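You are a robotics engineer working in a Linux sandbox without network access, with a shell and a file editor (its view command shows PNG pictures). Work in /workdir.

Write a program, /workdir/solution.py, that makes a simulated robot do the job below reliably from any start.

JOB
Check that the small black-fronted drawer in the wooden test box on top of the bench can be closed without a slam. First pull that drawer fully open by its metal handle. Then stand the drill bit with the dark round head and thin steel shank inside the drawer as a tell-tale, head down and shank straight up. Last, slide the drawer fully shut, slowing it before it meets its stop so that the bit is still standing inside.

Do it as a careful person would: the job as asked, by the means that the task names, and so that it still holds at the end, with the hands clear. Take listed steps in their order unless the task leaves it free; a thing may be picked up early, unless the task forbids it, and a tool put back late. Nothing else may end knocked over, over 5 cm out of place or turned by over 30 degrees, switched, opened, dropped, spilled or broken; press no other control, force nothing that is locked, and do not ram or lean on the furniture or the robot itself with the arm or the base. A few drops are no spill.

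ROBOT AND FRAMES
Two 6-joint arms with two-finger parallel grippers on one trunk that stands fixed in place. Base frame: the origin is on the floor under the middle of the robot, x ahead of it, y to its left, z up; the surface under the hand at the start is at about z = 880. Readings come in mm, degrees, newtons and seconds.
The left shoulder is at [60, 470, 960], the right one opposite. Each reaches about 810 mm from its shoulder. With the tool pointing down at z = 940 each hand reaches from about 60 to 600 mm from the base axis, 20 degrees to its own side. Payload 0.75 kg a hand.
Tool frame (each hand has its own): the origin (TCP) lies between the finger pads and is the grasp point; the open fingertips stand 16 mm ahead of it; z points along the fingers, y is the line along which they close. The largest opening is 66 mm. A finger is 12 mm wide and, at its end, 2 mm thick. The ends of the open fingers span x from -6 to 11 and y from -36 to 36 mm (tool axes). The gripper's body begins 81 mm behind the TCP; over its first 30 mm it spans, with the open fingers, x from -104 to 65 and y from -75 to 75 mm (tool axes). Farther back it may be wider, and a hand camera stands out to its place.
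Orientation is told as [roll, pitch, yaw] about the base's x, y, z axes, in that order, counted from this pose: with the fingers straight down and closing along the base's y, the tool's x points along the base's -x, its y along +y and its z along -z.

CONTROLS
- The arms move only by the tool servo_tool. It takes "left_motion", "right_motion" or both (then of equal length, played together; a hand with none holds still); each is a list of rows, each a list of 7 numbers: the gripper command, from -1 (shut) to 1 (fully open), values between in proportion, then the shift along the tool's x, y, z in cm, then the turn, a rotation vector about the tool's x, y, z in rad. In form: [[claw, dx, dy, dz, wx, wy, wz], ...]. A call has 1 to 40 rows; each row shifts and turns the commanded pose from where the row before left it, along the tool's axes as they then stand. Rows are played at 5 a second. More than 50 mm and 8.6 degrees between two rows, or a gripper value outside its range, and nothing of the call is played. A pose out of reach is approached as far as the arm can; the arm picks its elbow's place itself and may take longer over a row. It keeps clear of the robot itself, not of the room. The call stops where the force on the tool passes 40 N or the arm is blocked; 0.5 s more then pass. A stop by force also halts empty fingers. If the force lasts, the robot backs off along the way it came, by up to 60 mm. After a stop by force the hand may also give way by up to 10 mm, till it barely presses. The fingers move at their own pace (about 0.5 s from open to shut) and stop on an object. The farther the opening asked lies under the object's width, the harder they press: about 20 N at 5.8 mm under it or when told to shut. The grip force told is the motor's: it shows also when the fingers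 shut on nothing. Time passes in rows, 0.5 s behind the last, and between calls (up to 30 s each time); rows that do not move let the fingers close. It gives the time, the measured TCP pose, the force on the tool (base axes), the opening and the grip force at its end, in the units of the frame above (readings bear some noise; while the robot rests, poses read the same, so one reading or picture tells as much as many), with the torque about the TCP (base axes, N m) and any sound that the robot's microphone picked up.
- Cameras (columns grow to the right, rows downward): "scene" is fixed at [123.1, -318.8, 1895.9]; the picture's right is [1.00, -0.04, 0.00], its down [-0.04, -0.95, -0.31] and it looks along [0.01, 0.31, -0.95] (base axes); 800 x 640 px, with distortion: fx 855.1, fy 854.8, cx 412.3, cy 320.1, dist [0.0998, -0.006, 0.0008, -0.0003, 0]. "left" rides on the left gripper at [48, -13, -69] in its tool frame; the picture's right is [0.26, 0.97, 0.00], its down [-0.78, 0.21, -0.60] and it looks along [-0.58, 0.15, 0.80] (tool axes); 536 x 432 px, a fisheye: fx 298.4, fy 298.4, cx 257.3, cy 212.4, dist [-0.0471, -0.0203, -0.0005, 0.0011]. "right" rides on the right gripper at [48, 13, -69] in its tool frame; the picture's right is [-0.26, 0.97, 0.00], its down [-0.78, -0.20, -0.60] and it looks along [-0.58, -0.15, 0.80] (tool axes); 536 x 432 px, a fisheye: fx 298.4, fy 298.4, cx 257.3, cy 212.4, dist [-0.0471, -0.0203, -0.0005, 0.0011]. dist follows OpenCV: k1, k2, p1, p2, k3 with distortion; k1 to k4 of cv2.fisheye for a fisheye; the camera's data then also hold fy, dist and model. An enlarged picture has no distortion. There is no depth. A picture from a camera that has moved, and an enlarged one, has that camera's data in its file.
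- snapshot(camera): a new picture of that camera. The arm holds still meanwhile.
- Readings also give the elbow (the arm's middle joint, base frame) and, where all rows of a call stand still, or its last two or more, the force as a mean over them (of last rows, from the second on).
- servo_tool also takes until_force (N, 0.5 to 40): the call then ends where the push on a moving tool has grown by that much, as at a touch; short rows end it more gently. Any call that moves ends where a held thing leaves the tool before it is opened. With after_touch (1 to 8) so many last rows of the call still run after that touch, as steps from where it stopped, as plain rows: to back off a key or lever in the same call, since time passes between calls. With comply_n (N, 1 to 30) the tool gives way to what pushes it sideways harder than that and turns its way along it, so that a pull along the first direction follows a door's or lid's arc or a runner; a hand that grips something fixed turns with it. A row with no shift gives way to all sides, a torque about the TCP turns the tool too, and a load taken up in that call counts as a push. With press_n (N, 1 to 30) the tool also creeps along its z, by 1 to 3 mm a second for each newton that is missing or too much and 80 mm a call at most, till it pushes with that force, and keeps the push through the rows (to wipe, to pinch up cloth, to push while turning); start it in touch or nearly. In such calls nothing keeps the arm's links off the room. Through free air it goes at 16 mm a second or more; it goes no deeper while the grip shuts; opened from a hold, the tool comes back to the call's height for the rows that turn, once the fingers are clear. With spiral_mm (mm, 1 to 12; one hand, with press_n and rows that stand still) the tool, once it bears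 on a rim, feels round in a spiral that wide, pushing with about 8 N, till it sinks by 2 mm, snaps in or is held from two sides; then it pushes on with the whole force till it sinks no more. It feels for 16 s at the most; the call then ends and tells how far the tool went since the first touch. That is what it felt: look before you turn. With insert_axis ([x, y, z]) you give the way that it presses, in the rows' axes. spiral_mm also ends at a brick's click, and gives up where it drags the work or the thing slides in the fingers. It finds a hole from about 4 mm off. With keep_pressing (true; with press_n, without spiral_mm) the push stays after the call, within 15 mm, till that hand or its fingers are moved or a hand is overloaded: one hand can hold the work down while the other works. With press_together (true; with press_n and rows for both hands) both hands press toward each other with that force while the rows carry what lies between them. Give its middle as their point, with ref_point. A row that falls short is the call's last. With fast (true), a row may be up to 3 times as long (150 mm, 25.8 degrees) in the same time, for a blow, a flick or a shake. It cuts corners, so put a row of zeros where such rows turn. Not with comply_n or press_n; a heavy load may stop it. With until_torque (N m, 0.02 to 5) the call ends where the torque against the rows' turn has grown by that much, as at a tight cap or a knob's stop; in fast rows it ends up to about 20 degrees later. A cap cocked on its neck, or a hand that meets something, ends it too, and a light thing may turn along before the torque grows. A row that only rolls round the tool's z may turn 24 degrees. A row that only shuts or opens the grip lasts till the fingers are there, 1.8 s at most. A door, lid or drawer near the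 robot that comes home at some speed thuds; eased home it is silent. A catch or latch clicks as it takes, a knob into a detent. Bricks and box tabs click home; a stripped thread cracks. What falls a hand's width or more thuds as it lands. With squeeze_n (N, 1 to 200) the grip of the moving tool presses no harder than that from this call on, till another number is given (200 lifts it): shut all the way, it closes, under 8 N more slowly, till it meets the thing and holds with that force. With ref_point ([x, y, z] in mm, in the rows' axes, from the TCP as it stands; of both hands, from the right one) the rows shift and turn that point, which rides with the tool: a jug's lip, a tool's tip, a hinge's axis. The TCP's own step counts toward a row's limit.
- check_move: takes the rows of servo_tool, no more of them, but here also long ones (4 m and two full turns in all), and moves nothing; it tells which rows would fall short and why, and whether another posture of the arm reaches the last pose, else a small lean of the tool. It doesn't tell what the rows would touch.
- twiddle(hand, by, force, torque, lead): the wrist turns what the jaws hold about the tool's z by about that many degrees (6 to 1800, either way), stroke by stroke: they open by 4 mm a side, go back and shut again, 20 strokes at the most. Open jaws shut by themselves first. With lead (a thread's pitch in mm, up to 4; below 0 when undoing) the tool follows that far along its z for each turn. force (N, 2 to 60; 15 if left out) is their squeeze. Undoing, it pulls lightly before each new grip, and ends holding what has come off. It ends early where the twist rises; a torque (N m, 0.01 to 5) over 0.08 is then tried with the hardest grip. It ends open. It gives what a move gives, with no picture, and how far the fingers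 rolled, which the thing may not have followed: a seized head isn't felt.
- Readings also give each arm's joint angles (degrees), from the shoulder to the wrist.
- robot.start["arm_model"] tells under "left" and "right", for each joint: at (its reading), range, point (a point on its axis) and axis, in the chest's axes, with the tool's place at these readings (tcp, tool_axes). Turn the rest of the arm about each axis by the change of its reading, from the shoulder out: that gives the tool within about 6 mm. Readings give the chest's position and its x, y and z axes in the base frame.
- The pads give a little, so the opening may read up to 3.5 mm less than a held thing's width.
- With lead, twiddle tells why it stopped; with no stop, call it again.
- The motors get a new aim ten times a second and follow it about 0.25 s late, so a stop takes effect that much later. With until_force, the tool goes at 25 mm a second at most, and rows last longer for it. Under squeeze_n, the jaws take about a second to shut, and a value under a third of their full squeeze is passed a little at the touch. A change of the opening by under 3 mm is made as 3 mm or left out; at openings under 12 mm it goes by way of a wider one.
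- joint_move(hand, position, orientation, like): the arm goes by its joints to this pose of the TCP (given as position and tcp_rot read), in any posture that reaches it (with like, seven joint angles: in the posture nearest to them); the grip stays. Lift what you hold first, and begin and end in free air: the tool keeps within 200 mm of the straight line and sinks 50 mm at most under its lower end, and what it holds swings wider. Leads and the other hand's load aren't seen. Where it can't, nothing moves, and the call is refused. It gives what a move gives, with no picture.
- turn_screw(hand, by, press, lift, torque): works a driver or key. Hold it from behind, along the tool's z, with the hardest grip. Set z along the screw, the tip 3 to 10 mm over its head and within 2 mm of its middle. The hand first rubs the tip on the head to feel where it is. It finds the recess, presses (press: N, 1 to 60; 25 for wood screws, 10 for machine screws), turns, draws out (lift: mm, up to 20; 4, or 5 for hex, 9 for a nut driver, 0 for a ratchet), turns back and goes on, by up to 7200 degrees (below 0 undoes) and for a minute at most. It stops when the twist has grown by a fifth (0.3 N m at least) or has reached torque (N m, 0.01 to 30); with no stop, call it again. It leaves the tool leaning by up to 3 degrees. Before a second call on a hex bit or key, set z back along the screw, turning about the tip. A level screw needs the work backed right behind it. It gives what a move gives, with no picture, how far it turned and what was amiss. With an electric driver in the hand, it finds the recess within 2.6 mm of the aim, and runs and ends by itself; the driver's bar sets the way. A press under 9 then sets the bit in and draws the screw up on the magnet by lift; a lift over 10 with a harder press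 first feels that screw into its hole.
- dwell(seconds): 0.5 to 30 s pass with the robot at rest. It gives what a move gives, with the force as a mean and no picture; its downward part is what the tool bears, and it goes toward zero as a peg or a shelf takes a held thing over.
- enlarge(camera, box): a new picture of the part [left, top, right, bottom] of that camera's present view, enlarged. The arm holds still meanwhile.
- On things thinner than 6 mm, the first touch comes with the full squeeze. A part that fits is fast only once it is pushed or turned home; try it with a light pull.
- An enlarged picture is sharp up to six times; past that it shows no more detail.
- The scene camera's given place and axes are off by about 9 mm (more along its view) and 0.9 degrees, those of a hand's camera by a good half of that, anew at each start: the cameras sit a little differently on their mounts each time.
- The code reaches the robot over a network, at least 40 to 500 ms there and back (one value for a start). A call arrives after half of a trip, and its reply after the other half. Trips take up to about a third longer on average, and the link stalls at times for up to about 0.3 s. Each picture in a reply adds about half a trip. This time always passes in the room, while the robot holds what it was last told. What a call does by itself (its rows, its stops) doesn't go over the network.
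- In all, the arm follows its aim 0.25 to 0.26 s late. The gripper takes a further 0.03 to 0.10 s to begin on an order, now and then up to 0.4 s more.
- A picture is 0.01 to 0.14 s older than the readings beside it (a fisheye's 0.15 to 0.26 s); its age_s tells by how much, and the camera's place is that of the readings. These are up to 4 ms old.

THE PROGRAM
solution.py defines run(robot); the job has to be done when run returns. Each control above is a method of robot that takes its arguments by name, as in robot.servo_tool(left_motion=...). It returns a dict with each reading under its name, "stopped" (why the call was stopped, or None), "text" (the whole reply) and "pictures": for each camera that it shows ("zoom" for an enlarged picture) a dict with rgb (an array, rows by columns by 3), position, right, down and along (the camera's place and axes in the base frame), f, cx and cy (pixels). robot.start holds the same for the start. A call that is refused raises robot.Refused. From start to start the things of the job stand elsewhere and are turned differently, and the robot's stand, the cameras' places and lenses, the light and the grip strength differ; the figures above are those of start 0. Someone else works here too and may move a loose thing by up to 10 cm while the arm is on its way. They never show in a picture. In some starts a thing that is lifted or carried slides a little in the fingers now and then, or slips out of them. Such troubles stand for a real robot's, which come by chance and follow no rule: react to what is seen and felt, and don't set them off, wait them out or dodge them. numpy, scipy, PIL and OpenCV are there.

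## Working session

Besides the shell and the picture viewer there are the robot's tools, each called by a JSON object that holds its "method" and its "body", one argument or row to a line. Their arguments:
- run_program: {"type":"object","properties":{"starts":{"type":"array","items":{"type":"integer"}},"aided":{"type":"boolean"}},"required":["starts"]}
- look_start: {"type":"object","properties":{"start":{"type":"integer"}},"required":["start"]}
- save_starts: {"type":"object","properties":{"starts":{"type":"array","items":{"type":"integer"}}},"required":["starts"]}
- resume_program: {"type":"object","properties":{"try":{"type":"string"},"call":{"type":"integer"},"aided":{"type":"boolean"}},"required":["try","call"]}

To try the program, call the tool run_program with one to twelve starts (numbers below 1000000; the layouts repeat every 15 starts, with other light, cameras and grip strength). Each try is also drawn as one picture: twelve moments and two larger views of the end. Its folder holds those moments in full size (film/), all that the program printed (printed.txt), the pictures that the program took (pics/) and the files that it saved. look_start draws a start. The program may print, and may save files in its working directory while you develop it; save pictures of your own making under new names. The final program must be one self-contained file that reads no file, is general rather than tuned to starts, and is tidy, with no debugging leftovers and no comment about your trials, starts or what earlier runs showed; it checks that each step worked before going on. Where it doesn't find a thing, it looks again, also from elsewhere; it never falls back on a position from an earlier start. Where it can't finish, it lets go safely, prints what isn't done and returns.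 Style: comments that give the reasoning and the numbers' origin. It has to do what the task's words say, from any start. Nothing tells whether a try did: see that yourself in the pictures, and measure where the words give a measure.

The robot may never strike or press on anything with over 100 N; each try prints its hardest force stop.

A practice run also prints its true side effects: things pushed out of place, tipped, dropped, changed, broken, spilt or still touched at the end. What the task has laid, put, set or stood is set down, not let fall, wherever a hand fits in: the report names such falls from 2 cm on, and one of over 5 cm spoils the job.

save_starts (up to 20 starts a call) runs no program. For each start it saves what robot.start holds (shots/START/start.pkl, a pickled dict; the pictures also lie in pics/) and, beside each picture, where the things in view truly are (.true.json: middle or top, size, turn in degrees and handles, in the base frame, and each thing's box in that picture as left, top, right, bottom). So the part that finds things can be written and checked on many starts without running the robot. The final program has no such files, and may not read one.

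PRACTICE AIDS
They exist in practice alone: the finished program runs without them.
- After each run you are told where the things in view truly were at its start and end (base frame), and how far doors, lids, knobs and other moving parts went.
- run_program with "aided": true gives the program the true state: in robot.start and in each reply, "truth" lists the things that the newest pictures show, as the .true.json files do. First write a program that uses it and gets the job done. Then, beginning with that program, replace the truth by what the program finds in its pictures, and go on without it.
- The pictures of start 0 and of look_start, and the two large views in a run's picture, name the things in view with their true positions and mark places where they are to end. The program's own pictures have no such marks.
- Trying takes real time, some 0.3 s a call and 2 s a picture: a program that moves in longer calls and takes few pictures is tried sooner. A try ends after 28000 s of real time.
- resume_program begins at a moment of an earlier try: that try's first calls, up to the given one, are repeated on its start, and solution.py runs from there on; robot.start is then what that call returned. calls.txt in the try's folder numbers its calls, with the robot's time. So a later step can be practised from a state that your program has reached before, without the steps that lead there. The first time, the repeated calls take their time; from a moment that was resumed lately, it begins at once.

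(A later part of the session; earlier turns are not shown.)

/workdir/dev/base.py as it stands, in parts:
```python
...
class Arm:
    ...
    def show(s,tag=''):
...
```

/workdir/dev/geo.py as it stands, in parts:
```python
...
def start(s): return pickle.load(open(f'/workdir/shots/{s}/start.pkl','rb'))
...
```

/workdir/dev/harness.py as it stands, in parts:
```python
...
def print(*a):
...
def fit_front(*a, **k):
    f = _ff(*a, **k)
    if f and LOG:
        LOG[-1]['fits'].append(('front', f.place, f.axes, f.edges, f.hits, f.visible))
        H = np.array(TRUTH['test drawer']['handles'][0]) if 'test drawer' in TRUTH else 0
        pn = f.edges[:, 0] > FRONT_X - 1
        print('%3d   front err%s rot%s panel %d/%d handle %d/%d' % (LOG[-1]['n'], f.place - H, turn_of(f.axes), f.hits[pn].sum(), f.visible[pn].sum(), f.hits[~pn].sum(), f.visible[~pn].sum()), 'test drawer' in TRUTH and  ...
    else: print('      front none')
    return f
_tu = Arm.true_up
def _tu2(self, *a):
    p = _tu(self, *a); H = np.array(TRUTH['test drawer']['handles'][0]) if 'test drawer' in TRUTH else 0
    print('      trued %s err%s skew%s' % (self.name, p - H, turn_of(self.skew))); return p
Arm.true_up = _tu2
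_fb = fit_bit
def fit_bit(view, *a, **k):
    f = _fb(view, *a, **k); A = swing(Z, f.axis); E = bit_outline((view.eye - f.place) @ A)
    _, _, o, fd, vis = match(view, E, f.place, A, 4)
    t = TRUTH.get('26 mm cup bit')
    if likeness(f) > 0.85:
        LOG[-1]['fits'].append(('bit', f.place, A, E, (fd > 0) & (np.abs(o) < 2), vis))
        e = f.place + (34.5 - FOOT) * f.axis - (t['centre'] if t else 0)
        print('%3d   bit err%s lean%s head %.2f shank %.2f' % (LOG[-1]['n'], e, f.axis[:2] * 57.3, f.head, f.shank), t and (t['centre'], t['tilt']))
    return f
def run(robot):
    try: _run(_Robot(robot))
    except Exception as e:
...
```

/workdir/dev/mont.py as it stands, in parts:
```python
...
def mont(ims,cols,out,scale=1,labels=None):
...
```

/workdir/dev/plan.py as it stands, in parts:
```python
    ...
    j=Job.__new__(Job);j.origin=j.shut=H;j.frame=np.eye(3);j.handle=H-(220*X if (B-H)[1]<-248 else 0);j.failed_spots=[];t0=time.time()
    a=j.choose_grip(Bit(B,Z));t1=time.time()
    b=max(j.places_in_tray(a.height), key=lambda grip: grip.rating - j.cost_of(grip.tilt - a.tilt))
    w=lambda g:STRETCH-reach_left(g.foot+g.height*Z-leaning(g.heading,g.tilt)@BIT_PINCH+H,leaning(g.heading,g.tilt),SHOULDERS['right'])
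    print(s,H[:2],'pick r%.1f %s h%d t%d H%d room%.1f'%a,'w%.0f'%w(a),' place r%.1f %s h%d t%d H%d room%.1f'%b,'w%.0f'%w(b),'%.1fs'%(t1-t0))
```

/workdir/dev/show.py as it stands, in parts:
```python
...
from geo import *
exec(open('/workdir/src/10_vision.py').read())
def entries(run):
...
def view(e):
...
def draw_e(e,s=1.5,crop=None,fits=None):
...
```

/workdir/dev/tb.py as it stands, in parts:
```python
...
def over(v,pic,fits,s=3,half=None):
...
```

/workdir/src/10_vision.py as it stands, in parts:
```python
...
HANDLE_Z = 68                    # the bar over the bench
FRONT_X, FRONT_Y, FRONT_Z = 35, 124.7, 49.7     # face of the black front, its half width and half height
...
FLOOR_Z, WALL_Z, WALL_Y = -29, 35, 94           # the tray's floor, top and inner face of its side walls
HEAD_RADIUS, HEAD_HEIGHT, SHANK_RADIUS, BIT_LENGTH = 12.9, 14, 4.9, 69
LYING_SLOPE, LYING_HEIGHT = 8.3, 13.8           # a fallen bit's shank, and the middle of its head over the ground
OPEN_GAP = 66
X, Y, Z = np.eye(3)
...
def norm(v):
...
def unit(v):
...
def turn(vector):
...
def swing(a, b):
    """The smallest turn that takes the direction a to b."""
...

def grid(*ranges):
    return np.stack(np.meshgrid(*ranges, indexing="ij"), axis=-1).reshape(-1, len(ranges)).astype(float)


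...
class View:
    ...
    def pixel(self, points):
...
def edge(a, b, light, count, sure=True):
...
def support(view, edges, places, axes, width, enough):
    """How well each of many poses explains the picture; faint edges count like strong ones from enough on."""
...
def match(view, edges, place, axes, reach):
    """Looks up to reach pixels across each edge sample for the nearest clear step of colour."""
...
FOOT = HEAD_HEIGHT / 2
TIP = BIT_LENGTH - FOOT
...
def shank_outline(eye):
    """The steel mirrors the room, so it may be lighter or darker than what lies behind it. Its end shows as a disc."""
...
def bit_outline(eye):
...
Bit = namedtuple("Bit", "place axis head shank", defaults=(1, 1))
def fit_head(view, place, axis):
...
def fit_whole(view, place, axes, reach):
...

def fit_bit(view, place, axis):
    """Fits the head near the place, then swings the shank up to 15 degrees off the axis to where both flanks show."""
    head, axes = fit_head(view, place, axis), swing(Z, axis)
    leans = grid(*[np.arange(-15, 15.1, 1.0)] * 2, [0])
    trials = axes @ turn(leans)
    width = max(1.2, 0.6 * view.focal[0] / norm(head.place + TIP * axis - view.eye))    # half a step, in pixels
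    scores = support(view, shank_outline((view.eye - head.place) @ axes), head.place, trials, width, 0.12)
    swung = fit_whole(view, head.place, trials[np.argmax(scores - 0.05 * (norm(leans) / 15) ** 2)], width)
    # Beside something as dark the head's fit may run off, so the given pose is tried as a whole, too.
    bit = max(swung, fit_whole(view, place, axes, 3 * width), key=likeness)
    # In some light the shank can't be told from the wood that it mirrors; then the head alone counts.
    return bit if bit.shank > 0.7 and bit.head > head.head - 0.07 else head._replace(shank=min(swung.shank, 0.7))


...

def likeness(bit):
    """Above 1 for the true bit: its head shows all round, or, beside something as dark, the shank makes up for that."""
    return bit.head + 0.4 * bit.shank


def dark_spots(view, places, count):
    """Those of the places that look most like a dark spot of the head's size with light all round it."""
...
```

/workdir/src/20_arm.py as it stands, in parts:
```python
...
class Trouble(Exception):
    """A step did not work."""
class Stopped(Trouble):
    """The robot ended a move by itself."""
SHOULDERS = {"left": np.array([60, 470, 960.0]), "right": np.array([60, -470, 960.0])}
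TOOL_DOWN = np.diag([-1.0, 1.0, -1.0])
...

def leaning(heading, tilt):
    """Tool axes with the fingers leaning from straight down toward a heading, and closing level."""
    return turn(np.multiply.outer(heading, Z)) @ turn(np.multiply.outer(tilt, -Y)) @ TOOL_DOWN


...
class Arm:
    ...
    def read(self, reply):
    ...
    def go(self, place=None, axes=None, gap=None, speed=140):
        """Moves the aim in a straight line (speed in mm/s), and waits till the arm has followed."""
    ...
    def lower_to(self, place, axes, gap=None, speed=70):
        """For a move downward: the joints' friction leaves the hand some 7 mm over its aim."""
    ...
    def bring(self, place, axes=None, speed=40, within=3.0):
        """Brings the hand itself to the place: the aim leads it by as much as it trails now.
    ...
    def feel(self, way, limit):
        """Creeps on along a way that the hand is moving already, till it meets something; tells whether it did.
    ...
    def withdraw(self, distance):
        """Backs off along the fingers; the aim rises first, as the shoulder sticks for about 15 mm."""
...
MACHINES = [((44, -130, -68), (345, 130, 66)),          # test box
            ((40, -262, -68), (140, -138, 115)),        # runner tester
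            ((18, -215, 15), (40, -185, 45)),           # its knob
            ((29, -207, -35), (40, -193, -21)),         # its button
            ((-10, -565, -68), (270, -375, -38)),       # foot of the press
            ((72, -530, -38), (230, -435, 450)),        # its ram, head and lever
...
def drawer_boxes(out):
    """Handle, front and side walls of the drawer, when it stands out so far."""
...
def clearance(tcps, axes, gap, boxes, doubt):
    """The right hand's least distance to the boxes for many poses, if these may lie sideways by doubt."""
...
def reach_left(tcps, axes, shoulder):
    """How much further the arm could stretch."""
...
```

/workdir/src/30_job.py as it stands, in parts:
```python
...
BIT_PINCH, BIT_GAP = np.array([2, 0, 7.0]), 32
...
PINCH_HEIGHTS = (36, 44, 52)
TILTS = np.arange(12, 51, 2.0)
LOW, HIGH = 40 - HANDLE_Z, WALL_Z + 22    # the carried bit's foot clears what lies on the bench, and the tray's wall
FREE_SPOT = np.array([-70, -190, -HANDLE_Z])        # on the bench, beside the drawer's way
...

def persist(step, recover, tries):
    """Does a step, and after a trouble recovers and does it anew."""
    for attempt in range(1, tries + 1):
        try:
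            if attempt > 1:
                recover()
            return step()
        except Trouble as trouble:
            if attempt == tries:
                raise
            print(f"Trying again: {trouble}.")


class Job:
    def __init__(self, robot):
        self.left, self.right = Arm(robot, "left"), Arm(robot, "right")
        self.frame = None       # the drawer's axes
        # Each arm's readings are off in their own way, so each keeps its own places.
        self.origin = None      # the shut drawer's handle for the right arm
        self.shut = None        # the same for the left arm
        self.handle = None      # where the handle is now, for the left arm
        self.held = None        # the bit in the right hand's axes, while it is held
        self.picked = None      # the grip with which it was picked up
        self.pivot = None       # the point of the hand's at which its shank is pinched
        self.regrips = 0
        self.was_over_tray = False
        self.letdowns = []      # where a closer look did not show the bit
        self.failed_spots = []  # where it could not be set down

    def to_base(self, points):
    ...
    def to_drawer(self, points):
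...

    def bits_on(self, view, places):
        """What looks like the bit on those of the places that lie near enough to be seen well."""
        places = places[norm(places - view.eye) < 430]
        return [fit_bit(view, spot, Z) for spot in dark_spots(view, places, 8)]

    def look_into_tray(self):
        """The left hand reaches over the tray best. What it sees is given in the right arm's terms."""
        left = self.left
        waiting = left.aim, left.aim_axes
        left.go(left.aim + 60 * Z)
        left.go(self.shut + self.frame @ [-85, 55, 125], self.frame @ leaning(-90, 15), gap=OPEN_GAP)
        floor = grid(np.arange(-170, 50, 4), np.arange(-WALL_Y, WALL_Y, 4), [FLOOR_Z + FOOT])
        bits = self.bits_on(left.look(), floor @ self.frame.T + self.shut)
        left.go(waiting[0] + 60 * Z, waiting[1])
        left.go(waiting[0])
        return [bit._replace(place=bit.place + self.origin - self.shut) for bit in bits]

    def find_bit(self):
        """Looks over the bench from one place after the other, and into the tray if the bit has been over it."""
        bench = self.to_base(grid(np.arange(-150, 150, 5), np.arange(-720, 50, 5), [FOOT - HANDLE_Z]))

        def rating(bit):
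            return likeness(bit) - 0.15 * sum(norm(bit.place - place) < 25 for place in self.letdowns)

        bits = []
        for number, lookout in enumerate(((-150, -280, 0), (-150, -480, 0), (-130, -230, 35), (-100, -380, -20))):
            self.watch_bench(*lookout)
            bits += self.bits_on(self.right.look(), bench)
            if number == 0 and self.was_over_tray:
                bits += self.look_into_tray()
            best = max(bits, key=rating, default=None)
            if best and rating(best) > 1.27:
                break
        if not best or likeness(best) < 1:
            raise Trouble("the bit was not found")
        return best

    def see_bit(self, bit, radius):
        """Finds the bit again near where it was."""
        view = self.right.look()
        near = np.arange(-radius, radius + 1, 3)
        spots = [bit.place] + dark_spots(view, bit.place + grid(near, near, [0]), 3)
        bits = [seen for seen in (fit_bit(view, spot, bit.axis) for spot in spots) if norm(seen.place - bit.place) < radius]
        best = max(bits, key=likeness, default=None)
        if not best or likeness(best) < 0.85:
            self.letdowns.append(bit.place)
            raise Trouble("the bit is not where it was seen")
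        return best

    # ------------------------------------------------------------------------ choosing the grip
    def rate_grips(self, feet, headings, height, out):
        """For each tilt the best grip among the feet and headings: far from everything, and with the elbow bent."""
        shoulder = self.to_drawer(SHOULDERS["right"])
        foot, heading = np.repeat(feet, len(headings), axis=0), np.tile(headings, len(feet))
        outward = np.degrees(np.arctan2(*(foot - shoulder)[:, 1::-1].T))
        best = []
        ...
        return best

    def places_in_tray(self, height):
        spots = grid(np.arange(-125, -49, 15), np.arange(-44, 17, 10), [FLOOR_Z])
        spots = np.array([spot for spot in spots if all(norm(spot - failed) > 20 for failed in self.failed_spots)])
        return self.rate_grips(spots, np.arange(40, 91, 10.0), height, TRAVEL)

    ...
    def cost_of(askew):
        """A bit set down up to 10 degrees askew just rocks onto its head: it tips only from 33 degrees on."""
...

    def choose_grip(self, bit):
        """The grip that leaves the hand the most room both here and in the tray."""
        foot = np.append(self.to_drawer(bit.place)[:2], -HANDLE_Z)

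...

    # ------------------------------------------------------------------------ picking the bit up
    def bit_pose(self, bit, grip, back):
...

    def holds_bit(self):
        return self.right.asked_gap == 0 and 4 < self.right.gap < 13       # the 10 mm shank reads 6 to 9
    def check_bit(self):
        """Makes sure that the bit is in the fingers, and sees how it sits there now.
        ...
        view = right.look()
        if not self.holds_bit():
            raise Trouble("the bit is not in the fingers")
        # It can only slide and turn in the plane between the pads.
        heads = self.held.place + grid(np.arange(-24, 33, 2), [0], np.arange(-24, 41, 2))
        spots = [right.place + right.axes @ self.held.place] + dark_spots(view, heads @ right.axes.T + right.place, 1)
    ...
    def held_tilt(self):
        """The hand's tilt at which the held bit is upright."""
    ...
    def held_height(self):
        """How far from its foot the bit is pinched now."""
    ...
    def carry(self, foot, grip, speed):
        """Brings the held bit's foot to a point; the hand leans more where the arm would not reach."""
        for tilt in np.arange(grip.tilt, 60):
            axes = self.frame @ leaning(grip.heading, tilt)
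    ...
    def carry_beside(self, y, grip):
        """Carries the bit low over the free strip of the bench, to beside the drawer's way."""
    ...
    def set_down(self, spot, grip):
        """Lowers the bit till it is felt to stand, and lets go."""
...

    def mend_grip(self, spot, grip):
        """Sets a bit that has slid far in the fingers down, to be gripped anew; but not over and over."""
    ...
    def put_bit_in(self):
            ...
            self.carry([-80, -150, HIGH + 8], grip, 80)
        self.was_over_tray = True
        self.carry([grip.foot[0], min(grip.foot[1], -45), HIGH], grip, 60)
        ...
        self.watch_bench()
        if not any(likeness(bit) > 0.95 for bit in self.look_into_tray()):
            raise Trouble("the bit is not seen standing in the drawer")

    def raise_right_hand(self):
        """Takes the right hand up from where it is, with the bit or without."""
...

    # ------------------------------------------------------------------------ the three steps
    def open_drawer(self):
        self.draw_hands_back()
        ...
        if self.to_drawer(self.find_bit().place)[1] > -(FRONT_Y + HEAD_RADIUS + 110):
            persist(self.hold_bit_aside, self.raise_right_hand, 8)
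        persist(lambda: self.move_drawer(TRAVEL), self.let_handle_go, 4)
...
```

```bash
cd /workdir; python3 - <<'E'
def edit(p):
    global s,path
    path=p;s=open(p).read()
def R(a,b):
    global s
    assert s.count(a)==1,(a,s.count(a)); s=s.replace(a,b)
def between(a,b,new):
    global s
    i=s.index(a);j=s.index(b,i);s=s[:i]+new+s[j:]
def save(): open(path,'w').write(s)

edit('src/10_vision.py')
R("LYING_SLOPE, LYING_HEIGHT = 8.3, 13.8           # a fallen bit's shank, and the middle of its head over the ground\n",
  "LYING_SLOPE = 8.3                # a fallen bit rests on its head's rim and its tip\n")
R('''def grid(*ranges):''','''def heading_of(v):
    return np.degrees(np.arctan2(v[..., 1], v[..., 0]))


def wrap(degrees):
    return (degrees + 180) % 360 - 180


def grid(*ranges):''')
between("def fit_bit(view, place, axis):","def likeness(bit):",'''def fit_shank(view, head):
    """Swings the shank up to 15 degrees off the head's axis, to where both its flanks show."""
    axes = swing(Z, head.axis)
    leans = grid(*[np.arange(-15, 15.1, 1.0)] * 2, [0])
    trials = axes @ turn(leans)
    width = max(1.2, 0.6 * view.focal[0] / norm(head.place + TIP * head.axis - view.eye))   # half a step, in pixels
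    scores = support(view, shank_outline((view.eye - head.place) @ axes), head.place, trials, width, 0.12)
    return fit_whole(view, head.place, trials[np.argmax(scores - 0.05 * (norm(leans) / 15) ** 2)], width)


def fit_standing(view, place, axis):
    head = fit_head(view, place, axis)
    swung = fit_shank(view, head)
    # Beside something as dark the head's fit may run off, so the given pose is tried as a whole, too.
    reach = 2 * view.focal[0] / norm(place - view.eye) + 1
    bit = max(swung, fit_whole(view, place, swing(Z, axis), reach), key=likeness)
    # In some light the shank can't be told from the wood that it mirrors; then the head alone counts.
    return bit if bit.shank > 0.7 and bit.head > head.head - 0.07 else head._replace(shank=min(swung.shank, 0.7))


def fit_lying(view, place, headings):
    """Fits a fallen bit whose shank points about along one of the headings."""
    axes = turn(np.outer(headings, Z)) @ turn(LYING_SLOPE * Y) @ X
    bit = max((fit_shank(view, fit_head(view, place, axis)) for axis in axes), key=likeness)
    # The picture gives the line on which the tip is seen, and the slope tells where on that line it is.
    sight = bit.place + TIP * bit.axis - view.eye
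    tip = view.eye + sight * (bit.place[2] + TIP * axes[0, 2] - view.eye[2]) / sight[2]
    return bit._replace(axis=unit(tip - bit.place))


def lies(bit):
    return bit.axis[2] < 0.7


''')
R('''    """Above 1 for the true bit: its head shows all round, or, beside something as dark, the shank makes up for that."""''',
  '''    """Above 1 for the true bit: its head shows all round, or the shank makes up for what is hidden of it."""''')
save()

edit('src/20_arm.py')
R('''def leaning(heading, tilt):
    """Tool axes with the fingers leaning from straight down toward a heading, and closing level."""
    return turn(np.multiply.outer(heading, Z)) @ turn(np.multiply.outer(tilt, -Y)) @ TOOL_DOWN
''','''def leaning(heading, tilt, side=0):
    """Tool axes with the fingers tilted from straight down toward a heading; they close level unless leant aside."""
    turns = [turn(np.multiply.outer(*pair)) for pair in ((heading, Z), (side, X), (tilt, -Y))]
    return turns[0] @ turns[1] @ turns[2] @ TOOL_DOWN
''')
save()

edit('src/30_job.py')
between("LOW, HIGH =","def persist(",'''LOW, HIGH = 28 - HANDLE_Z, WALL_Z + 22    # the carried bit's foot clears what lies on the bench, and the tray's wall
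FREE_SPOT = np.array([-85, -190, -HANDLE_Z])        # on the bench, 43 mm from its edge and beside the drawer's way

# A way to hold the bit, whose foot is at a point of the drawer's frame, at a height on its shank.
Grip = namedtuple("Grip", "rating foot heading tilt height room side", defaults=(0,))


''')
R('''        self.regrips = 0
        self.was_over_tray = False
''','''        self.regrips = 0
        self.was_lying = False  # whether it lay when it was picked up
        self.may_lie = self.was_over_tray = False
''')
between("    def bits_on(self","    def look_into_tray",'''    def bits_on(self, view, places):
        """What looks like the bit on those of the places that lie near enough to be seen well."""
        spots = dark_spots(view, places[norm(places - view.eye) < 430], 8)
        # From afar a small lean can't be told from the wrist's error.
        bits = [fit_standing(view, spot, Z)._replace(axis=Z) for spot in spots]
        if self.may_lie:
            bits += [fit_lying(view, spot, np.arange(0, 360, 30)) for spot in spots]
        return bits

    def credit(self, bit):
        """A standing bit looks much like one that lies pointing away, so lying needs the better likeness."""
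        return likeness(bit) - 0.15 * lies(bit) - 0.2 * sum(norm(bit.place - place) < 25 for place in self.letdowns)

''')
between('''        def rating(bit):
            return likeness(bit) - 0.15''',"        bits = []\n","")
R('''            best = max(bits, key=rating, default=None)
            if best and rating(best) > 1.27:
                break
        if not best or likeness(best) < 1:
''','''            best = max(bits, key=self.credit, default=None)
            if best and self.credit(best) > (1.15 if lies(best) else 1.25):
                break
        if not best or likeness(best) < 1:
''')
R('''        bits = [seen for seen in (fit_bit(view, spot, bit.axis) for spot in spots) if norm(seen.place - bit.place) < radius]
        best = max(bits, key=likeness, default=None)
''','''        if lies(bit):
            bits = [fit_lying(view, spot, heading_of(bit.axis) + np.array([-15, 0, 15])) for spot in spots]
        else:
            bits = [fit_standing(view, spot, bit.axis) for spot in spots]
        best = max((seen for seen in bits if norm(seen.place - bit.place) < radius), key=likeness, default=None)
''')
between("    def rate_grips(self","    def places_in_tray",'''    def outward(self, points):
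        """The heading from the right shoulder to points of the drawer's frame."""
        return heading_of(points - self.to_drawer(SHOULDERS["right"]))

    def rate_poses(self, tcps, axes, out):
        """High for a hand that is far from everything, with the elbow bent. Also gives the room itself."""
        room = clearance(tcps, axes, BIT_GAP, MACHINES + drawer_boxes(out), 8)
        strain = np.maximum(16 - reach_left(tcps, axes, self.to_drawer(SHOULDERS["right"])), 0)
        return np.minimum.reduce([room, 6 + room / 3, 11 + room / 12]) - strain ** 2 / 60, room     # more counts ever less

    def upright_grips(self, feet, headings, height, out):
        """For each tilt the best grip of the upright bit among the feet and headings."""
        foot, heading = np.repeat(feet, len(headings), axis=0), np.tile(headings, len(feet))
        best = []
        for tilt in TILTS:
            axes = leaning(heading, tilt)
            rating, room = self.rate_poses(foot + height * Z - axes @ BIT_PINCH, axes, out)
            rating -= np.abs(heading - self.outward(foot)) / 40 + abs(tilt - 26) / 8
            i = np.argmax(rating)
            best.append(Grip(rating[i], foot[i], heading[i], tilt, height, room[i]))
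        return best

''')
s=s.replace("self.rate_grips(","self.upright_grips(")
R('''    def choose_grip(self, bit):
        """The grip that leaves the hand the most room both here and in the tray."""
''','''    def grip_for_standing(self, bit):
        """A low grip that leaves the hand much room both here and in the tray."""
''')
between("    # ------------------------------------------------------------------------ picking the bit up","    def holds_bit",'''    def grip_for_lying(self, bit):
        """A grip across the shank; best one from over its tip, with the head on the camera's side."""
        head, axis = self.to_drawer(bit.place), bit.axis @ self.frame
        flip, tilt, side = grid([0, 180], np.arange(-30, 41, 5), np.arange(-20, 21, 10)).T
        roll = wrap(heading_of(axis) + flip - self.outward(head))
        heading = self.outward(head) + roll
        axes = leaning(heading, tilt, side)
        tcps = head + (LYING_HEIGHT - FOOT) * axis - axes @ BIT_PINCH
        rating, room = np.min([self.rate_poses(tcps - back * axes[..., 2], axes, self.out) for back in (0, 55, 110)], axis=0)
        rating -= np.abs(side) / 5 + np.abs(tilt + 15) / 20 + 7 * ((flip > 0) | (tilt > 0))
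        rating[(np.abs(roll) > MOST_ROLL) | ((flip > 0) & (tilt < 0))] = -np.inf
        i = np.argmax(rating)
        return Grip(rating[i], head - FOOT * axis, heading[i], tilt[i], LYING_HEIGHT, room[i], side[i])

    def choose_grip(self, bit, doubt):
        grip = self.grip_for_lying(bit) if lies(bit) else self.grip_for_standing(bit)
        print("plan r%.1f %s h%d t%d H%d room%.1f s%d" % grip)
        if grip.room < -doubt:
            self.letdowns.append(bit.place)
            raise Trouble("there is no room for the hand at the bit")
        return grip

    # ------------------------------------------------------------------------ picking the bit up
    def bit_pose(self, bit, grip, back):
        axes = self.frame @ leaning(grip.heading, grip.tilt, grip.side)
        # Coming in a little from below keeps the head well inside the picture.
        return bit.place + (grip.height - FOOT) * bit.axis - axes @ (BIT_PINCH + back * (Z - X / 8)), axes

    def pick_bit(self):
        right = self.right
        bit = self.find_bit()
        right.go(*self.bit_pose(bit, self.choose_grip(bit, 50), 110))
        bit = self.see_bit(bit, 50)
        bit = bit if lies(bit) else bit._replace(axis=Z)
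        grip = self.choose_grip(bit, 14)
        # If someone moves the bit meanwhile, the hand must not follow it sideways with the fingers beside it.
        for back, radius in ((55, 24), (22, 12)):
            right.lower_to(*self.bit_pose(bit, grip, back), gap=BIT_GAP, speed=25 + back)
            bit = self.see_bit(bit, radius)
        place, axes = self.bit_pose(bit, grip, 0)
        if lies(bit):       # the fingertips have to go right down to the ground
            right.bring(place + 10 * Z, axes, speed=30)
            right.feel(-Z, 25)
        else:
            right.bring(place, axes, speed=30)
            bit = self.see_bit(bit, 9)._replace(axis=bit.axis)
            if norm(self.bit_pose(bit, grip, 0)[0] - right.place) > 3.5:
                right.bring(*self.bit_pose(bit, grip, 0), speed=20)
        self.held = Bit((bit.place - right.place) @ right.axes, bit.axis @ right.axes)
        self.picked, self.pivot, self.was_lying = grip, None, lies(bit)
        right.go(gap=0)
        self.check_bit()
        if not lies(bit) and abs(grip.foot[1]) > FRONT_Y:
            self.origin = self.origin + (self.foot()[2] + HANDLE_Z) * Z     # the best measure of heights so far
        right.go(right.aim + 40 * Z, speed=20)
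        self.check_bit()

''')
R("for tilt in np.arange(grip.tilt, 60):","for tilt in grip.tilt + np.arange(25):")
between("    def mend_grip(self","        self.was_over_tray = True",'''    def right_fallen_bit(self):
        """Stands the bit, which was picked up lying, on the bench; or first lays it where a better grip is to be had."""
        right, grip = self.right, self.picked
        # At this height the hand's body passes over the machines, and out of the tray the bit clears its wall.
        height = HIGH + 15 if self.foot()[1] > -FRONT_Y else 30
        axes = self.frame @ leaning(grip.heading, max(grip.tilt, 0))
        right.go(self.to_base([*self.to_drawer(right.aim)[:2], height]), axes, speed=60)
        right.go(self.to_base([*FREE_SPOT[:2] - [0, 30], height]), speed=80)
        self.check_bit()
        if 0 < self.held_tilt() < 106:
            # The hand turns till it is about level; its camera then hangs before the bench's edge.
            right.go(axes=self.frame @ leaning(20, 20))
            self.set_down(FREE_SPOT, grip._replace(heading=20, tilt=self.held_tilt() - 6))
        else:
            pointing = wrap(heading_of(right.axes @ self.held.axis @ self.frame) - self.outward(FREE_SPOT))
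            grip = grip._replace(heading=grip.heading + np.clip(pointing, -90, 90) - pointing)
            right.go(self.to_base([-70, -270, height]), self.frame @ leaning(grip.heading, grip.tilt))
            right.lower_to(self.to_base([-70, -270, 32 - HANDLE_Z]), right.aim_axes)
            right.feel(-Z, 35)
            right.go(gap=BIT_GAP)
            right.withdraw(45)

    def has_slid(self):
        """Whether the bit had better be gripped anew before it is lifted high; but that is not done over and over."""
        return self.held_height() > max(self.picked.height + 8, 50) and self.foot()[1] < -WALL_Y and self.regrips < 3

    def take_bit(self):
        """Ends with the bit held upright and firmly."""
        self.right.go()
        if self.holds_bit():
            self.check_bit()
        for _ in range(6):
            if not self.holds_bit():
                self.pick_bit()
            if self.was_lying:
                self.right_fallen_bit()
            elif self.has_slid():
                self.regrips += 1
                still_there = norm(self.foot()[:2] - self.picked.foot[:2]) < 20
                grip = self.picked if still_there else self.picked._replace(foot=FREE_SPOT, heading=30)
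                self.set_down(grip.foot, grip._replace(tilt=self.held_tilt()))
            else:
                return
            self.raise_right_hand()
        raise Trouble("no good grip of the bit was had")

    def put_bit_in(self):
        self.take_bit()
        grip = max(self.places_in_tray(self.held_height()),
                   key=lambda grip: grip.rating - self.cost_of(grip.tilt - self.held_tilt()))
        print("place r%.1f %s h%d t%d H%d room%.1f s%d" % grip)
        if self.foot()[1] < -WALL_Y:
            self.carry_beside(-165, grip)
            if self.has_slid():
                raise Trouble("the bit slid in the fingers")
            self.carry([-80, -150, HIGH + 8], grip, 80)
''')
R('''        if not any(likeness(bit) > 0.95 for bit in self.look_into_tray()):
''','''        bit = max(self.look_into_tray(), key=self.credit, default=None)
        if not bit or lies(bit) or likeness(bit) < 0.95:
''')
R('''    # ------------------------------------------------------------------------ the three steps
''','''    def after_trouble_with_bit(self):
        self.may_lie = True
        self.raise_right_hand()

    # ------------------------------------------------------------------------ the three steps
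''')
s=s.replace("self.raise_right_hand, 8)","self.after_trouble_with_bit, 8)")
R('''        if not self.holds_bit():
            self.pick_bit()
            self.mend_grip(self.picked.foot, self.picked)
        self.carry_beside(-260''','''        self.take_bit()
        self.carry_beside(-260''')
R('''TILTS = np.arange(12, 51, 2.0)
''','''LYING_HEIGHT = 46                         # on a lying bit, a finger that leans over the head must still miss it
TILTS = np.arange(12, 51, 2.0)
MOST_ROLL = 120                           # of the wrist's 175 degrees either way; the way back then never wraps round
''')
save()
edit('dev/harness.py')
R("_fb = fit_bit\ndef fit_bit(view, *a, **k):\n    f = _fb(view, *a, **k); A","def _logged(view, f):\n    A")
R('''    return f
def run(robot):''','''    return f
_fs, _fl = fit_standing, fit_lying
def fit_standing(view, *a): return _logged(view, _fs(view, *a))
def fit_lying(view, *a): return _logged(view, _fl(view, *a))
# forced drops, to practise the recovery: DROP = (number of the carry, fraction of the way)
DROP = None
_carry = Job.carry
def _carry2(self, foot, grip, speed):
    self.carries = getattr(self, 'carries', 0) + 1
    if DROP and self.carries == DROP[0]:
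        r = self.right; rng = np.random.default_rng(int(abs(r.place[0]) * 10))
        axes = self.frame @ leaning(grip.heading, grip.tilt)
        place = self.to_base(foot) - axes @ (self.held.place - FOOT * self.held.axis)
        r.go(r.aim + DROP[1] * (place - r.aim) + DROP[2] * Z, axes @ turn([rng.uniform(-8, 8), -rng.uniform(*DROP[3]), 0]))
        r.go(gap=30); r.go(gap=0); raise Stopped('forced drop')
    return _carry(self, foot, grip, speed)
Job.carry = _carry2
def run(robot):''')
R("lean%s head","ax%s head");R("f.axis[:2] * 57.3","f.axis * 57.3")
save()
E
sed -i 's/fit_bit(/fit_standing(/g' dev/tl.py dev/bench.py; sed -i "s/j.choose_grip(Bit(B,Z))/j.grip_for_standing(Bit(B,Z))/; s/room%.1f'%/room%.1f s%d'%/g" dev/plan.py
cat > dev/build.sh <<'E'
#!/bin/bash
cd /workdir
if [ "$1" = final ]; then cat src/*.py > solution.py; else cat src/*.py dev/harness.py > solution.py; [ -n "$1" ] && echo "DROP = $1" >> solution.py; fi
python3 -m py_compile solution.py && wc -l solution.py
E
python3 dev/tl.py 13.6:99,105 17.6:5,7,9,11 18.5:9,11,13,15 2>&1 | grep -v "^     " | tail -3; python3 - <<'E'
import sys; sys.path.insert(0,'/workdir/dev')
from show import *
for r in ('17.6','18.5'): print([(e['n'],e['who'][:8]) for e in entries(r)][:8])
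E
```

```text
  File "/workdir/dev/tl.py", line 10, in <module>
    e=L[int(n)];v=view(e);t=[t for t in e['truth'] or [] if 'bit' in t['name']];B=np.array(t[0]['centre'],float) if t else np.zeros(3)
KeyError: 9
[(5, '<module>'), (7, '<module>'), (9, '<module>'), (11, '<module>'), (19, '<module>'), (21, '<module>'), (23, '<module>')]
[(6, '<module>'), (8, '<module>'), (10, '<module>'), (12, '<module>'), (25, '<module>'), (27, '<module>'), (29, '<module>'), (31, '<module>')]
```

```bash
cd /workdir; cat > dev/tl2.py <<'E'
import sys,time; sys.path.insert(0,'/workdir/dev')
from show import *
np.set_printoptions(suppress=True,precision=1,linewidth=200)
def ff(v,b):
    A=swing(Z,b.axis);E=bit_outline((v.eye-b.place)@A);_,_,o,fd,vis=match(v,E,b.place,A,4);return ('bit',b.place,A,E,(fd>0)&(np.abs(o)<2),vis)
ims=[];lab=[]
for a in sys.argv[1:]:
  run,ns=a.split(':');L={e['n']:e for e in entries(run)};bit=None
  for n in ns.split(','):
    e=L[int(n)];v=view(e);t=[t for t in e['truth'] or [] if 'bit' in t['name']];B=np.array(t[0]['centre'],float)
    if bit is None: bit=max((fit_lying(v,p,np.arange(0,360,30)) for p in dark_spots(v,B+grid(np.arange(-60,61,5),np.arange(-60,61,5),[0]),2)),key=likeness)
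    else:
        near=np.arange(-24,25,3)
        bit=max((fit_lying(v,p,heading_of(bit.axis)+np.array([-15,0,15])) for p in [bit.place]+dark_spots(v,bit.place+grid(near,near,[0]),3)),key=likeness)
    print(run,n,bit.place+27.5*bit.axis-B,'%.1f %.2f %.2f'%(heading_of(bit.axis),bit.head,bit.shank),t[0]['yaw'])
    u=v.pixel(bit.place+27*bit.axis).astype(int);w=int(np.clip(45*298/norm(bit.place+27*bit.axis-v.eye),50,150));u=np.clip(u,w,[536-w,432-w])
    ims.append(cv2.resize(draw_e(e,130/w,(u[0]-w,u[1]-w,u[0]+w,u[1]+w),[ff(v,bit)]),(260,260)));lab.append(n)
mont(ims,4,'/workdir/view/a.png',1,lab)
E
python3 dev/tl2.py 17.6:5,7,9,11 18.5:6,8,10,12
```

```text
17.6 5 [  3.1  -5.9 -12.9] 56.1 1.00 0.75 147.0
17.6 7 [ 3.  -1.  -4.3] 53.4 0.99 0.59 147.0
17.6 9 [ 3.6 -2.5 -2.6] 53.4 0.88 0.73 147.0
17.6 11 [ 3.6 -2.8 -1.5] 53.3 0.88 0.59 147.0
18.5 6 [12.  -0.7 -1.6] -150.7 1.00 0.83 114.0
18.5 8 [ 6.4 -0.8 -6.4] -150.5 1.00 0.60 114.0
18.5 10 [ 2.3 -0.5  1. ] -150.0 0.99 0.78 114.0
18.5 12 [2.9 0.2 0.7] -150.2 0.98 0.76 114.0
```

View /workdir/view/a.png

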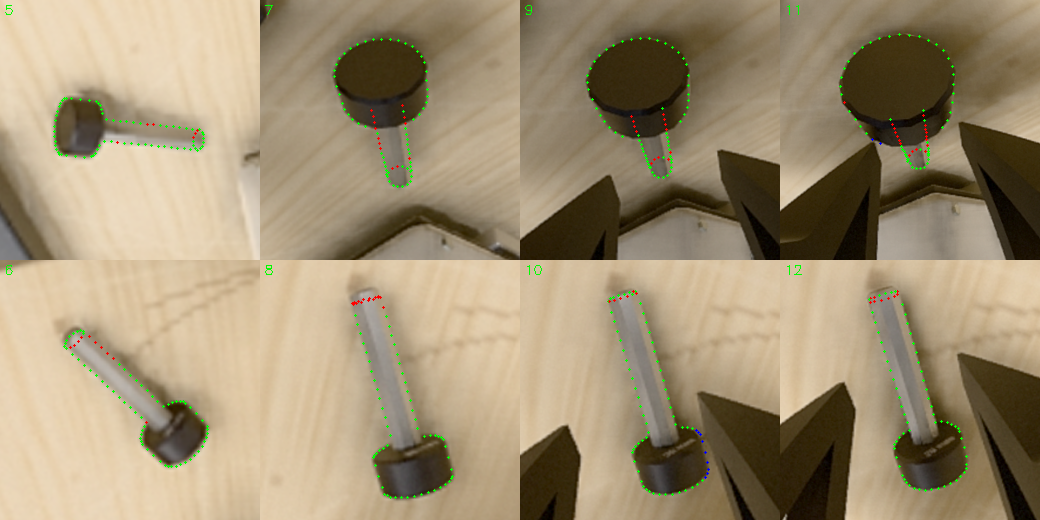

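```bash
cd /workdir; sed -i 's/-rng.uniform(\*DROP\[3\]), 0\]/rng.choice([-1, 1]) * rng.uniform(*DROP[3]), 0]/' dev/harness.py; dev/build.sh "(1, 0.5, 20, (40, 48))"
```

```text
1214 solution.py
```

{"method": "run_program", "body": {
  "starts": [15,22,26],
  "aided": true
}}

```text
start 15: the program ran to its end; ended at 471 s after 183 calls; force stops 2, the hardest at 52 N; side effects: cup bit tipped; 26 mm cup bit was let fall 4 cm into its place; picture: runs/021_start15/film.png
truly, at the start (base frame, mm): test drawer middle [523.0, 110.0, 937.0], slid to 0.0 (shut 0.0, open 220.0); 26 mm cup bit middle [291.0, -266.0, 914.0], turned -130.0 degrees; runner tester switch middle [397.0, -90.0, 978.0], turned to -0.0 degrees (shut 0.0, open 90.0); runner tester zero button middle [403.0, -90.0, 920.0], slid to -0.0 (shut 0.0, open 5.0); branding press ram middle [469.0, -360.0, 1043.0], slid to -0.0 (shut 0.0, open 44.0); dowels drawer middle [444.0, 44.0, 716.0], slid to 0.0 (shut 0.0, open 336.0); blank plaque middle [289.0, -435.0, 889.0], turned -90.0 degrees
truly, at the end (base frame, mm): test drawer middle [303.0, 110.0, 937.0], slid to 220.0 (shut 0.0, open 220.0); 26 mm cup bit middle [295.0, -169.0, 890.0], turned 19.0 degrees; test drawer tray top [319.0, 110.0, 919.0], turned -90.0 degrees; branding press ram middle [469.0, -360.0, 1043.0], slid to -0.0 (shut 0.0, open 44.0); runner tester switch middle [397.0, -90.0, 978.0], turned to -0.0 degrees (shut 0.0, open 90.0); blank plaque middle [289.0, -435.0, 889.0], turned -90.0 degrees; runner tester zero button middle [403.0, -90.0, 920.0], slid to -0.0 (shut 0.0, open 5.0); die heater switch middle [347.0, -515.0, 928.0], turned to -0.0 degrees (shut 0.0, open 90.0); branding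 press lever middle [473.0, -415.0, 1280.0], turned to -0.0 degrees (shut 0.0, open 80.0)
truly, parts that move: test drawer slides from 0 (shut) to 220 (open) mm: 0 at the start, 0 to 220 on the way, 220 at the end; runner tester switch turns from 0 (shut) to 90 (open) degrees: -0 at the start, -0 to -0 on the way, -0 at the end; runner tester zero button slides from 0 (shut) to 5 (open) mm: -0 at the start, -0 to -0 on the way, -0 at the end; branding press ram slides from 0 (shut) to 44 (open) mm: -0 at the start, -0 to -0 on the way, -0 at the end; dowels drawer slides from 0 (shut) to 336 (open) mm: 0 at the start, 0 to 0 on the way, 0 at the end; die heater switch turns from 0 (shut) to 90 (open) degrees: -0 at the start, -0 to -0 on the way, -0 at the end; branding press lever turns from 0 (shut) to 80 (open) degrees: -0 at the start, -0 to -0 on the way, -0 at the end; screws drawer slides from 0 (shut) to 336 (open) mm: 0 at the start, 0 to 0 on the way, 0 at the end
Trying again: forced drop.
Trying again: the bit is not where it was seen.
Trying again: the bit is not where it was seen.
Trying again: stopped in row 15 (right hand): the force on the tool passed its limit at 44 N (the readings are from after the stop
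Trying again: stopped in row 15 (right hand): the force on the tool passed its limit at 52 N (the readings are from after the stop
Trying again: the bit was not found.
Trying again: the bit was not found.
Giving up: the bit was not found. Not done: the bit does not stand in the drawer; the drawer is not shut on the bit.

start 22: the program ran to its end; ended at 4 s after 1 calls; force stops 0; side effects: none; picture: runs/021_start22/film.png
truly, at the start (base frame, mm): test drawer middle [523.0, 160.0, 937.0], slid to 0.0 (shut 0.0, open 220.0); 26 mm cup bit middle [267.0, -131.0, 914.0], turned 87.0 degrees; runner tester switch middle [397.0, -40.0, 978.0], turned to -0.0 degrees (shut 0.0, open 90.0); runner tester zero button middle [403.0, -40.0, 920.0], slid to -0.0 (shut 0.0, open 5.0); blank plaque middle [289.0, -208.0, 889.0], turned -90.0 degrees; grooved carcass middle [370.0, 502.0, 927.0], turned 180.0 degrees; branding press ram middle [469.0, -310.0, 1043.0], slid to -0.0 (shut 0.0, open 44.0); dowels drawer middle [444.0, 94.0, 716.0], slid to 0.0 (shut 0.0, open 336.0)
truly, at the end (base frame, mm): test drawer middle [523.0, 160.0, 937.0], slid to 0.0 (shut 0.0, open 220.0); 26 mm cup bit middle [267.0, -131.0, 914.0], turned 87.0 degrees; runner tester switch middle [397.0, -40.0, 978.0], turned to -0.0 degrees (shut 0.0, open 90.0); runner tester zero button middle [403.0, -40.0, 920.0], slid to -0.0 (shut 0.0, open 5.0); blank plaque middle [289.0, -208.0, 889.0], turned -90.0 degrees; grooved carcass middle [370.0, 502.0, 927.0], turned 180.0 degrees; branding press ram middle [469.0, -310.0, 1043.0], slid to -0.0 (shut 0.0, open 44.0); branding press lever middle [473.0, -365.0, 1280.0], turned to -0.0 degrees (shut 0.0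, open 80.0)
truly, parts that move: test drawer slides from 0 (shut) to 220 (open) mm: 0 at the start, 0 to 0 on the way, 0 at the end; runner tester switch turns from 0 (shut) to 90 (open) degrees: -0 at the start, -0 to -0 on the way, -0 at the end; runner tester zero button slides from 0 (shut) to 5 (open) mm: -0 at the start, -0 to -0 on the way, -0 at the end; branding press ram slides from 0 (shut) to 44 (open) mm: -0 at the start, -0 to -0 on the way, -0 at the end; dowels drawer slides from 0 (shut) to 336 (open) mm: 0 at the start, 0 to 0 on the way, 0 at the end; branding press lever turns from 0 (shut) to 80 (open) degrees: -0 at the start, -0 to -0 on the way, -0 at the end
Giving up: stopped in row 11 (right hand): the arm was blocked; the commanded pose is now the measured one. Not done: the drawer i

start 26: the program ran to its end; ended at 339 s after 215 calls; force stops 0; side effects: none; picture: runs/021_start26/film.png
truly, at the start (base frame, mm): test drawer middle [523.0, 110.0, 937.0], slid to 0.0 (shut 0.0, open 220.0); 26 mm cup bit middle [279.0, -286.0, 914.0], turned -178.0 degrees; runner tester switch middle [397.0, -90.0, 978.0], turned to -0.0 degrees (shut 0.0, open 90.0); runner tester zero button middle [403.0, -90.0, 920.0], slid to -0.0 (shut 0.0, open 5.0); grooved carcass middle [370.0, 452.0, 927.0], turned 180.0 degrees; branding press ram middle [469.0, -360.0, 1043.0], slid to -0.0 (shut 0.0, open 44.0); dowels drawer middle [444.0, 44.0, 716.0], slid to 0.0 (shut 0.0, open 336.0)
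truly, at the end (base frame, mm): test drawer middle [523.0, 110.0, 937.0], slid to -0.0 (shut 0.0, open 220.0); 26 mm cup bit middle [539.0, 121.0, 953.0], turned -133.0 degrees; runner tester switch middle [397.0, -90.0, 978.0], turned to -0.0 degrees (shut 0.0, open 90.0); runner tester zero button middle [403.0, -90.0, 920.0], slid to -0.0 (shut 0.0, open 5.0); branding press ram middle [469.0, -360.0, 1043.0], slid to -0.0 (shut 0.0, open 44.0); dowels drawer middle [444.0, 44.0, 716.0], slid to 0.0 (shut 0.0, open 336.0); grooved carcass middle [370.0, 452.0, 927.0], turned 180.0 degrees; blank plaque middle [289.0, -511.0, 889.0], turned -90.0 degrees; die heater switch middle [347.0, -515.0, 928.0], turned to -0.0 degrees (shut 0.0, open 90.0); branding press lever middle [473.0, -415.0, 1280.0], turned to -0.0 degrees (shut 0.0, open 80.0)
truly, parts that move: test drawer slides from 0 (shut) to 220 (open) mm: 0 at the start, 0 to 220 on the way, -0 at the end; runner tester switch turns from 0 (shut) to 90 (open) degrees: -0 at the start, -0 to -0 on the way, -0 at the end; runner tester zero button slides from 0 (shut) to 5 (open) mm: -0 at the start, -0 to -0 on the way, -0 at the end; branding press ram slides from 0 (shut) to 44 (open) mm: -0 at the start, -0 to -0 on the way, -0 at the end; dowels drawer slides from 0 (shut) to 336 (open) mm: 0 at the start, 0 to 0 on the way, 0 at the end; die heater switch turns from 0 (shut) to 90 (open) degrees: -0 at the start, -0 to -0 on the way, -0 at the end; branding press lever turns from 0 (shut) to 80 (open) degrees: -0 at the start, -0 to -0 on the way, -0 at the end; screws drawer slides from 0 (shut) to 336 (open) mm: 0 at the start, 0 to 0 on the way, 0 at the end
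Trying again: forced drop.
```

```bash
cd /workdir; python3 dev/sum.py 021
```

```text
021_start15 maxF18 | h35 t28 H36 room28.7 s0 | h40 t28 H36 room42.6 s0 36/0/-72 36/1/-41 <Trying again: forced drop.> | h61 t35 H46 room32.1 s0 | h61 t40 H46 room39.0 s0 46/98/-53 47/100/-27 46/99/19 | h50 t28 H36 room71.9 s0 | h50 t28 H36 room68.1 s0 <Trying again: the bit is not where it was seen.> | h50 t28 H36 room71.9 s0 | h50 t28 H36 room67.7 s0 <Trying again: the bit is not where it was seen.> | h90 t32 H52 room-42.2 s0 <!! 140 stopped in row 15 (right hand): the force on the tool passed its limit at 44 N (the readings are from a> <Trying again: stopped in row 15 (right hand): the force on the tool pa> | h90 t28 H44 room-45.3 s0 <!! 153 stopped in row 15 (right hand): the force on the tool passed its limit at 52 N (the readings are from a> <Trying again: stopped in row 15 (right hand): the force on the tool pa> <Trying again: the bit was not found.> <Trying again: the bit was not found.> <Giving up: the bit was not found. Not done: the bit does not stand in >
021_start22 maxF7 <!! 1 stopped in row 11 (right hand): the arm was blocked; the commanded pose is now the measured one []> <Giving up: stopped in row 11 (right hand): the arm was blocked; the co>
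021_start26 maxF37 | h35 t26 H36 room33.3 s0 | h0 t26 H36 room59.2 s0 36/0/-72 36/2/-37 <Trying again: forced drop.> | h61 t40 H46 room13.9 s0 | h65 t40 H46 room30.1 s0 46/98/-56 46/100/-32 46/100/21 | h58 t30 H46 room28.5 s0 | h62 t0 H46 room18.7 s-10 46/98/-54 46/100/-30 46/98/28 46/9/-21? 43/9/-47 47/7/-58 | h40 t28 H36 room37.2 s0 | h55 t26 H36 room40.7 s0 36/1/-72 36/2/-44 36/6/-36 36/4/49 36/6/60 36/6/14 36/6/-16 36/0/-28
```

```bash
cd /workdir; cat runs/021_start22/trace.txt | cut -c1-200; python3 - <<'E'
import sys; sys.path.insert(0,'/workdir/dev')
from geo import *
np.set_printoptions(suppress=True,precision=0,linewidth=200)
for s in range(60):
    st=start(s)
    k=lambda h:'%s %s'%(np.round(st[h+'_position']).astype(int),np.round(st[h+'_tcp_rot']).astype(int))
    if s in (0,1,7,22) or s>=45 and s<60: print(s,k('left'),k('right'),np.round(st['right_joint angles']).astype(int))
P=np.array([[*start(s)['left_position'],*start(s)['right_position']] for s in range(60)]);print(P.min(0),P.max(0))
from PIL import Image
ims=[np.array(Image.open(f).convert('RGB')) for f in sorted(__import__('glob').glob('runs/021_start22/film/*.png'))]
mont([ims[0],ims[-1]],2,'/workdir/view/a.png',1,['0','end'])
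E
```

```text
   !! 1 stopped in row 11 (right hand): the arm was blocked; the commanded pose is now the measured one []
  1 R draw_hands_back<open_drawer t4 p[ 302.3  -34.3 1126. ] lag[0. 0. 0.] r0.0 F[3 5 4] g66.1 f0
Giving up: stopped in row 11 (right hand): the arm was blocked; the commanded pose is now the measured one. Not done: the drawer is not fully open; the bit does not stand in the drawer; the drawer is 
0 [ 268  109 1089] [0 0 0] [ 264 -120 1096] [0 0 0] [ 60  10   0  70   0 100  60]
1 [ 289  750 1071] [0 0 0] [ 278  -83 1068] [-1  0  0] [61 18  0 64  0 98 60]
7 [ 292  201 1115] [0 0 0] [ 290   -9 1067] [-1  0  0] [ 64  41   0  25   0 114  63]
22 [ 314  274 1118] [0 0 0] [ 291    0 1047] [-2  1  0] [ 64  52   0   9   0 122  64]
45 [ 310  732 1111] [0 0 0] [ 275  -92 1115] [0 0 0] [ 60  18   0  55   0 108  60]
46 [ 342  240 1068] [1 1 0] [ 283  -63 1067] [-1  0  0] [ 61  23   0  57   0 101  61]
47 [ 329  310 1069] [0 1 0] [ 289  -26 1067] [-1  0  0] [ 63  34   0  39   0 108  63]
48 [ 303  288 1162] [0 0 0] [ 290   -6 1066] [-1  0  0] [ 64  44   0  20   0 117  64]
49 [ 314  158 1094] [1 1 0] [ 273  -98 1067] [-1  0  0] [60 15  0 69  0 97 60]
50 [ 292  199 1133] [0 0 0] [ 276  -88 1068] [-1  0  0] [60 17  0 66  0 98 60]
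51 [ 294  194 1100] [0 0 0] [ 282  -66 1091] [-1  0  0] [ 61  24   0  51   0 106  61]
52 [ 310  279 1158] [0 0 0] [ 287  -42 1067] [-1  0  0] [ 62  29   0  48   0 105  62]
53 [ 328  257 1069] [0 0 0] [ 287  -46 1092] [-1  0  0] [ 62  30   0  40   0 111  62]
54 [ 357  216 1068] [0 0 0] [ 280  -76 1099] [0 0 0] [ 61  21   0  53   0 106  61]
55 [ 290  200 1069] [0 0 0] [ 274  -98 1068] [0 0 0] [60 14  0 69  0 97 60]
56 [ 315  728 1111] [0 0 0] [ 280  -77 1098] [0 0 0] [ 61  21   0  54   0 106  61]
57 [ 274  763 1067] [0 0 0] [ 288  -38 1067] [-1  0  0] [ 62  30   0  45   0 106  62]
58 [ 359  216 1061] [1 1 0] [ 271 -103 1069] [-1  0  0] [60 13  0 71  0 96 60]
59 [ 342  694 1068] [0 1 0] [ 258 -130 1106] [0 0 0] [ 60   8   0  71   0 102  60]
[ 227.  105. 1061.  258. -168. 1047.] [ 365.  763. 1162.  322.   -0. 1115.]
```

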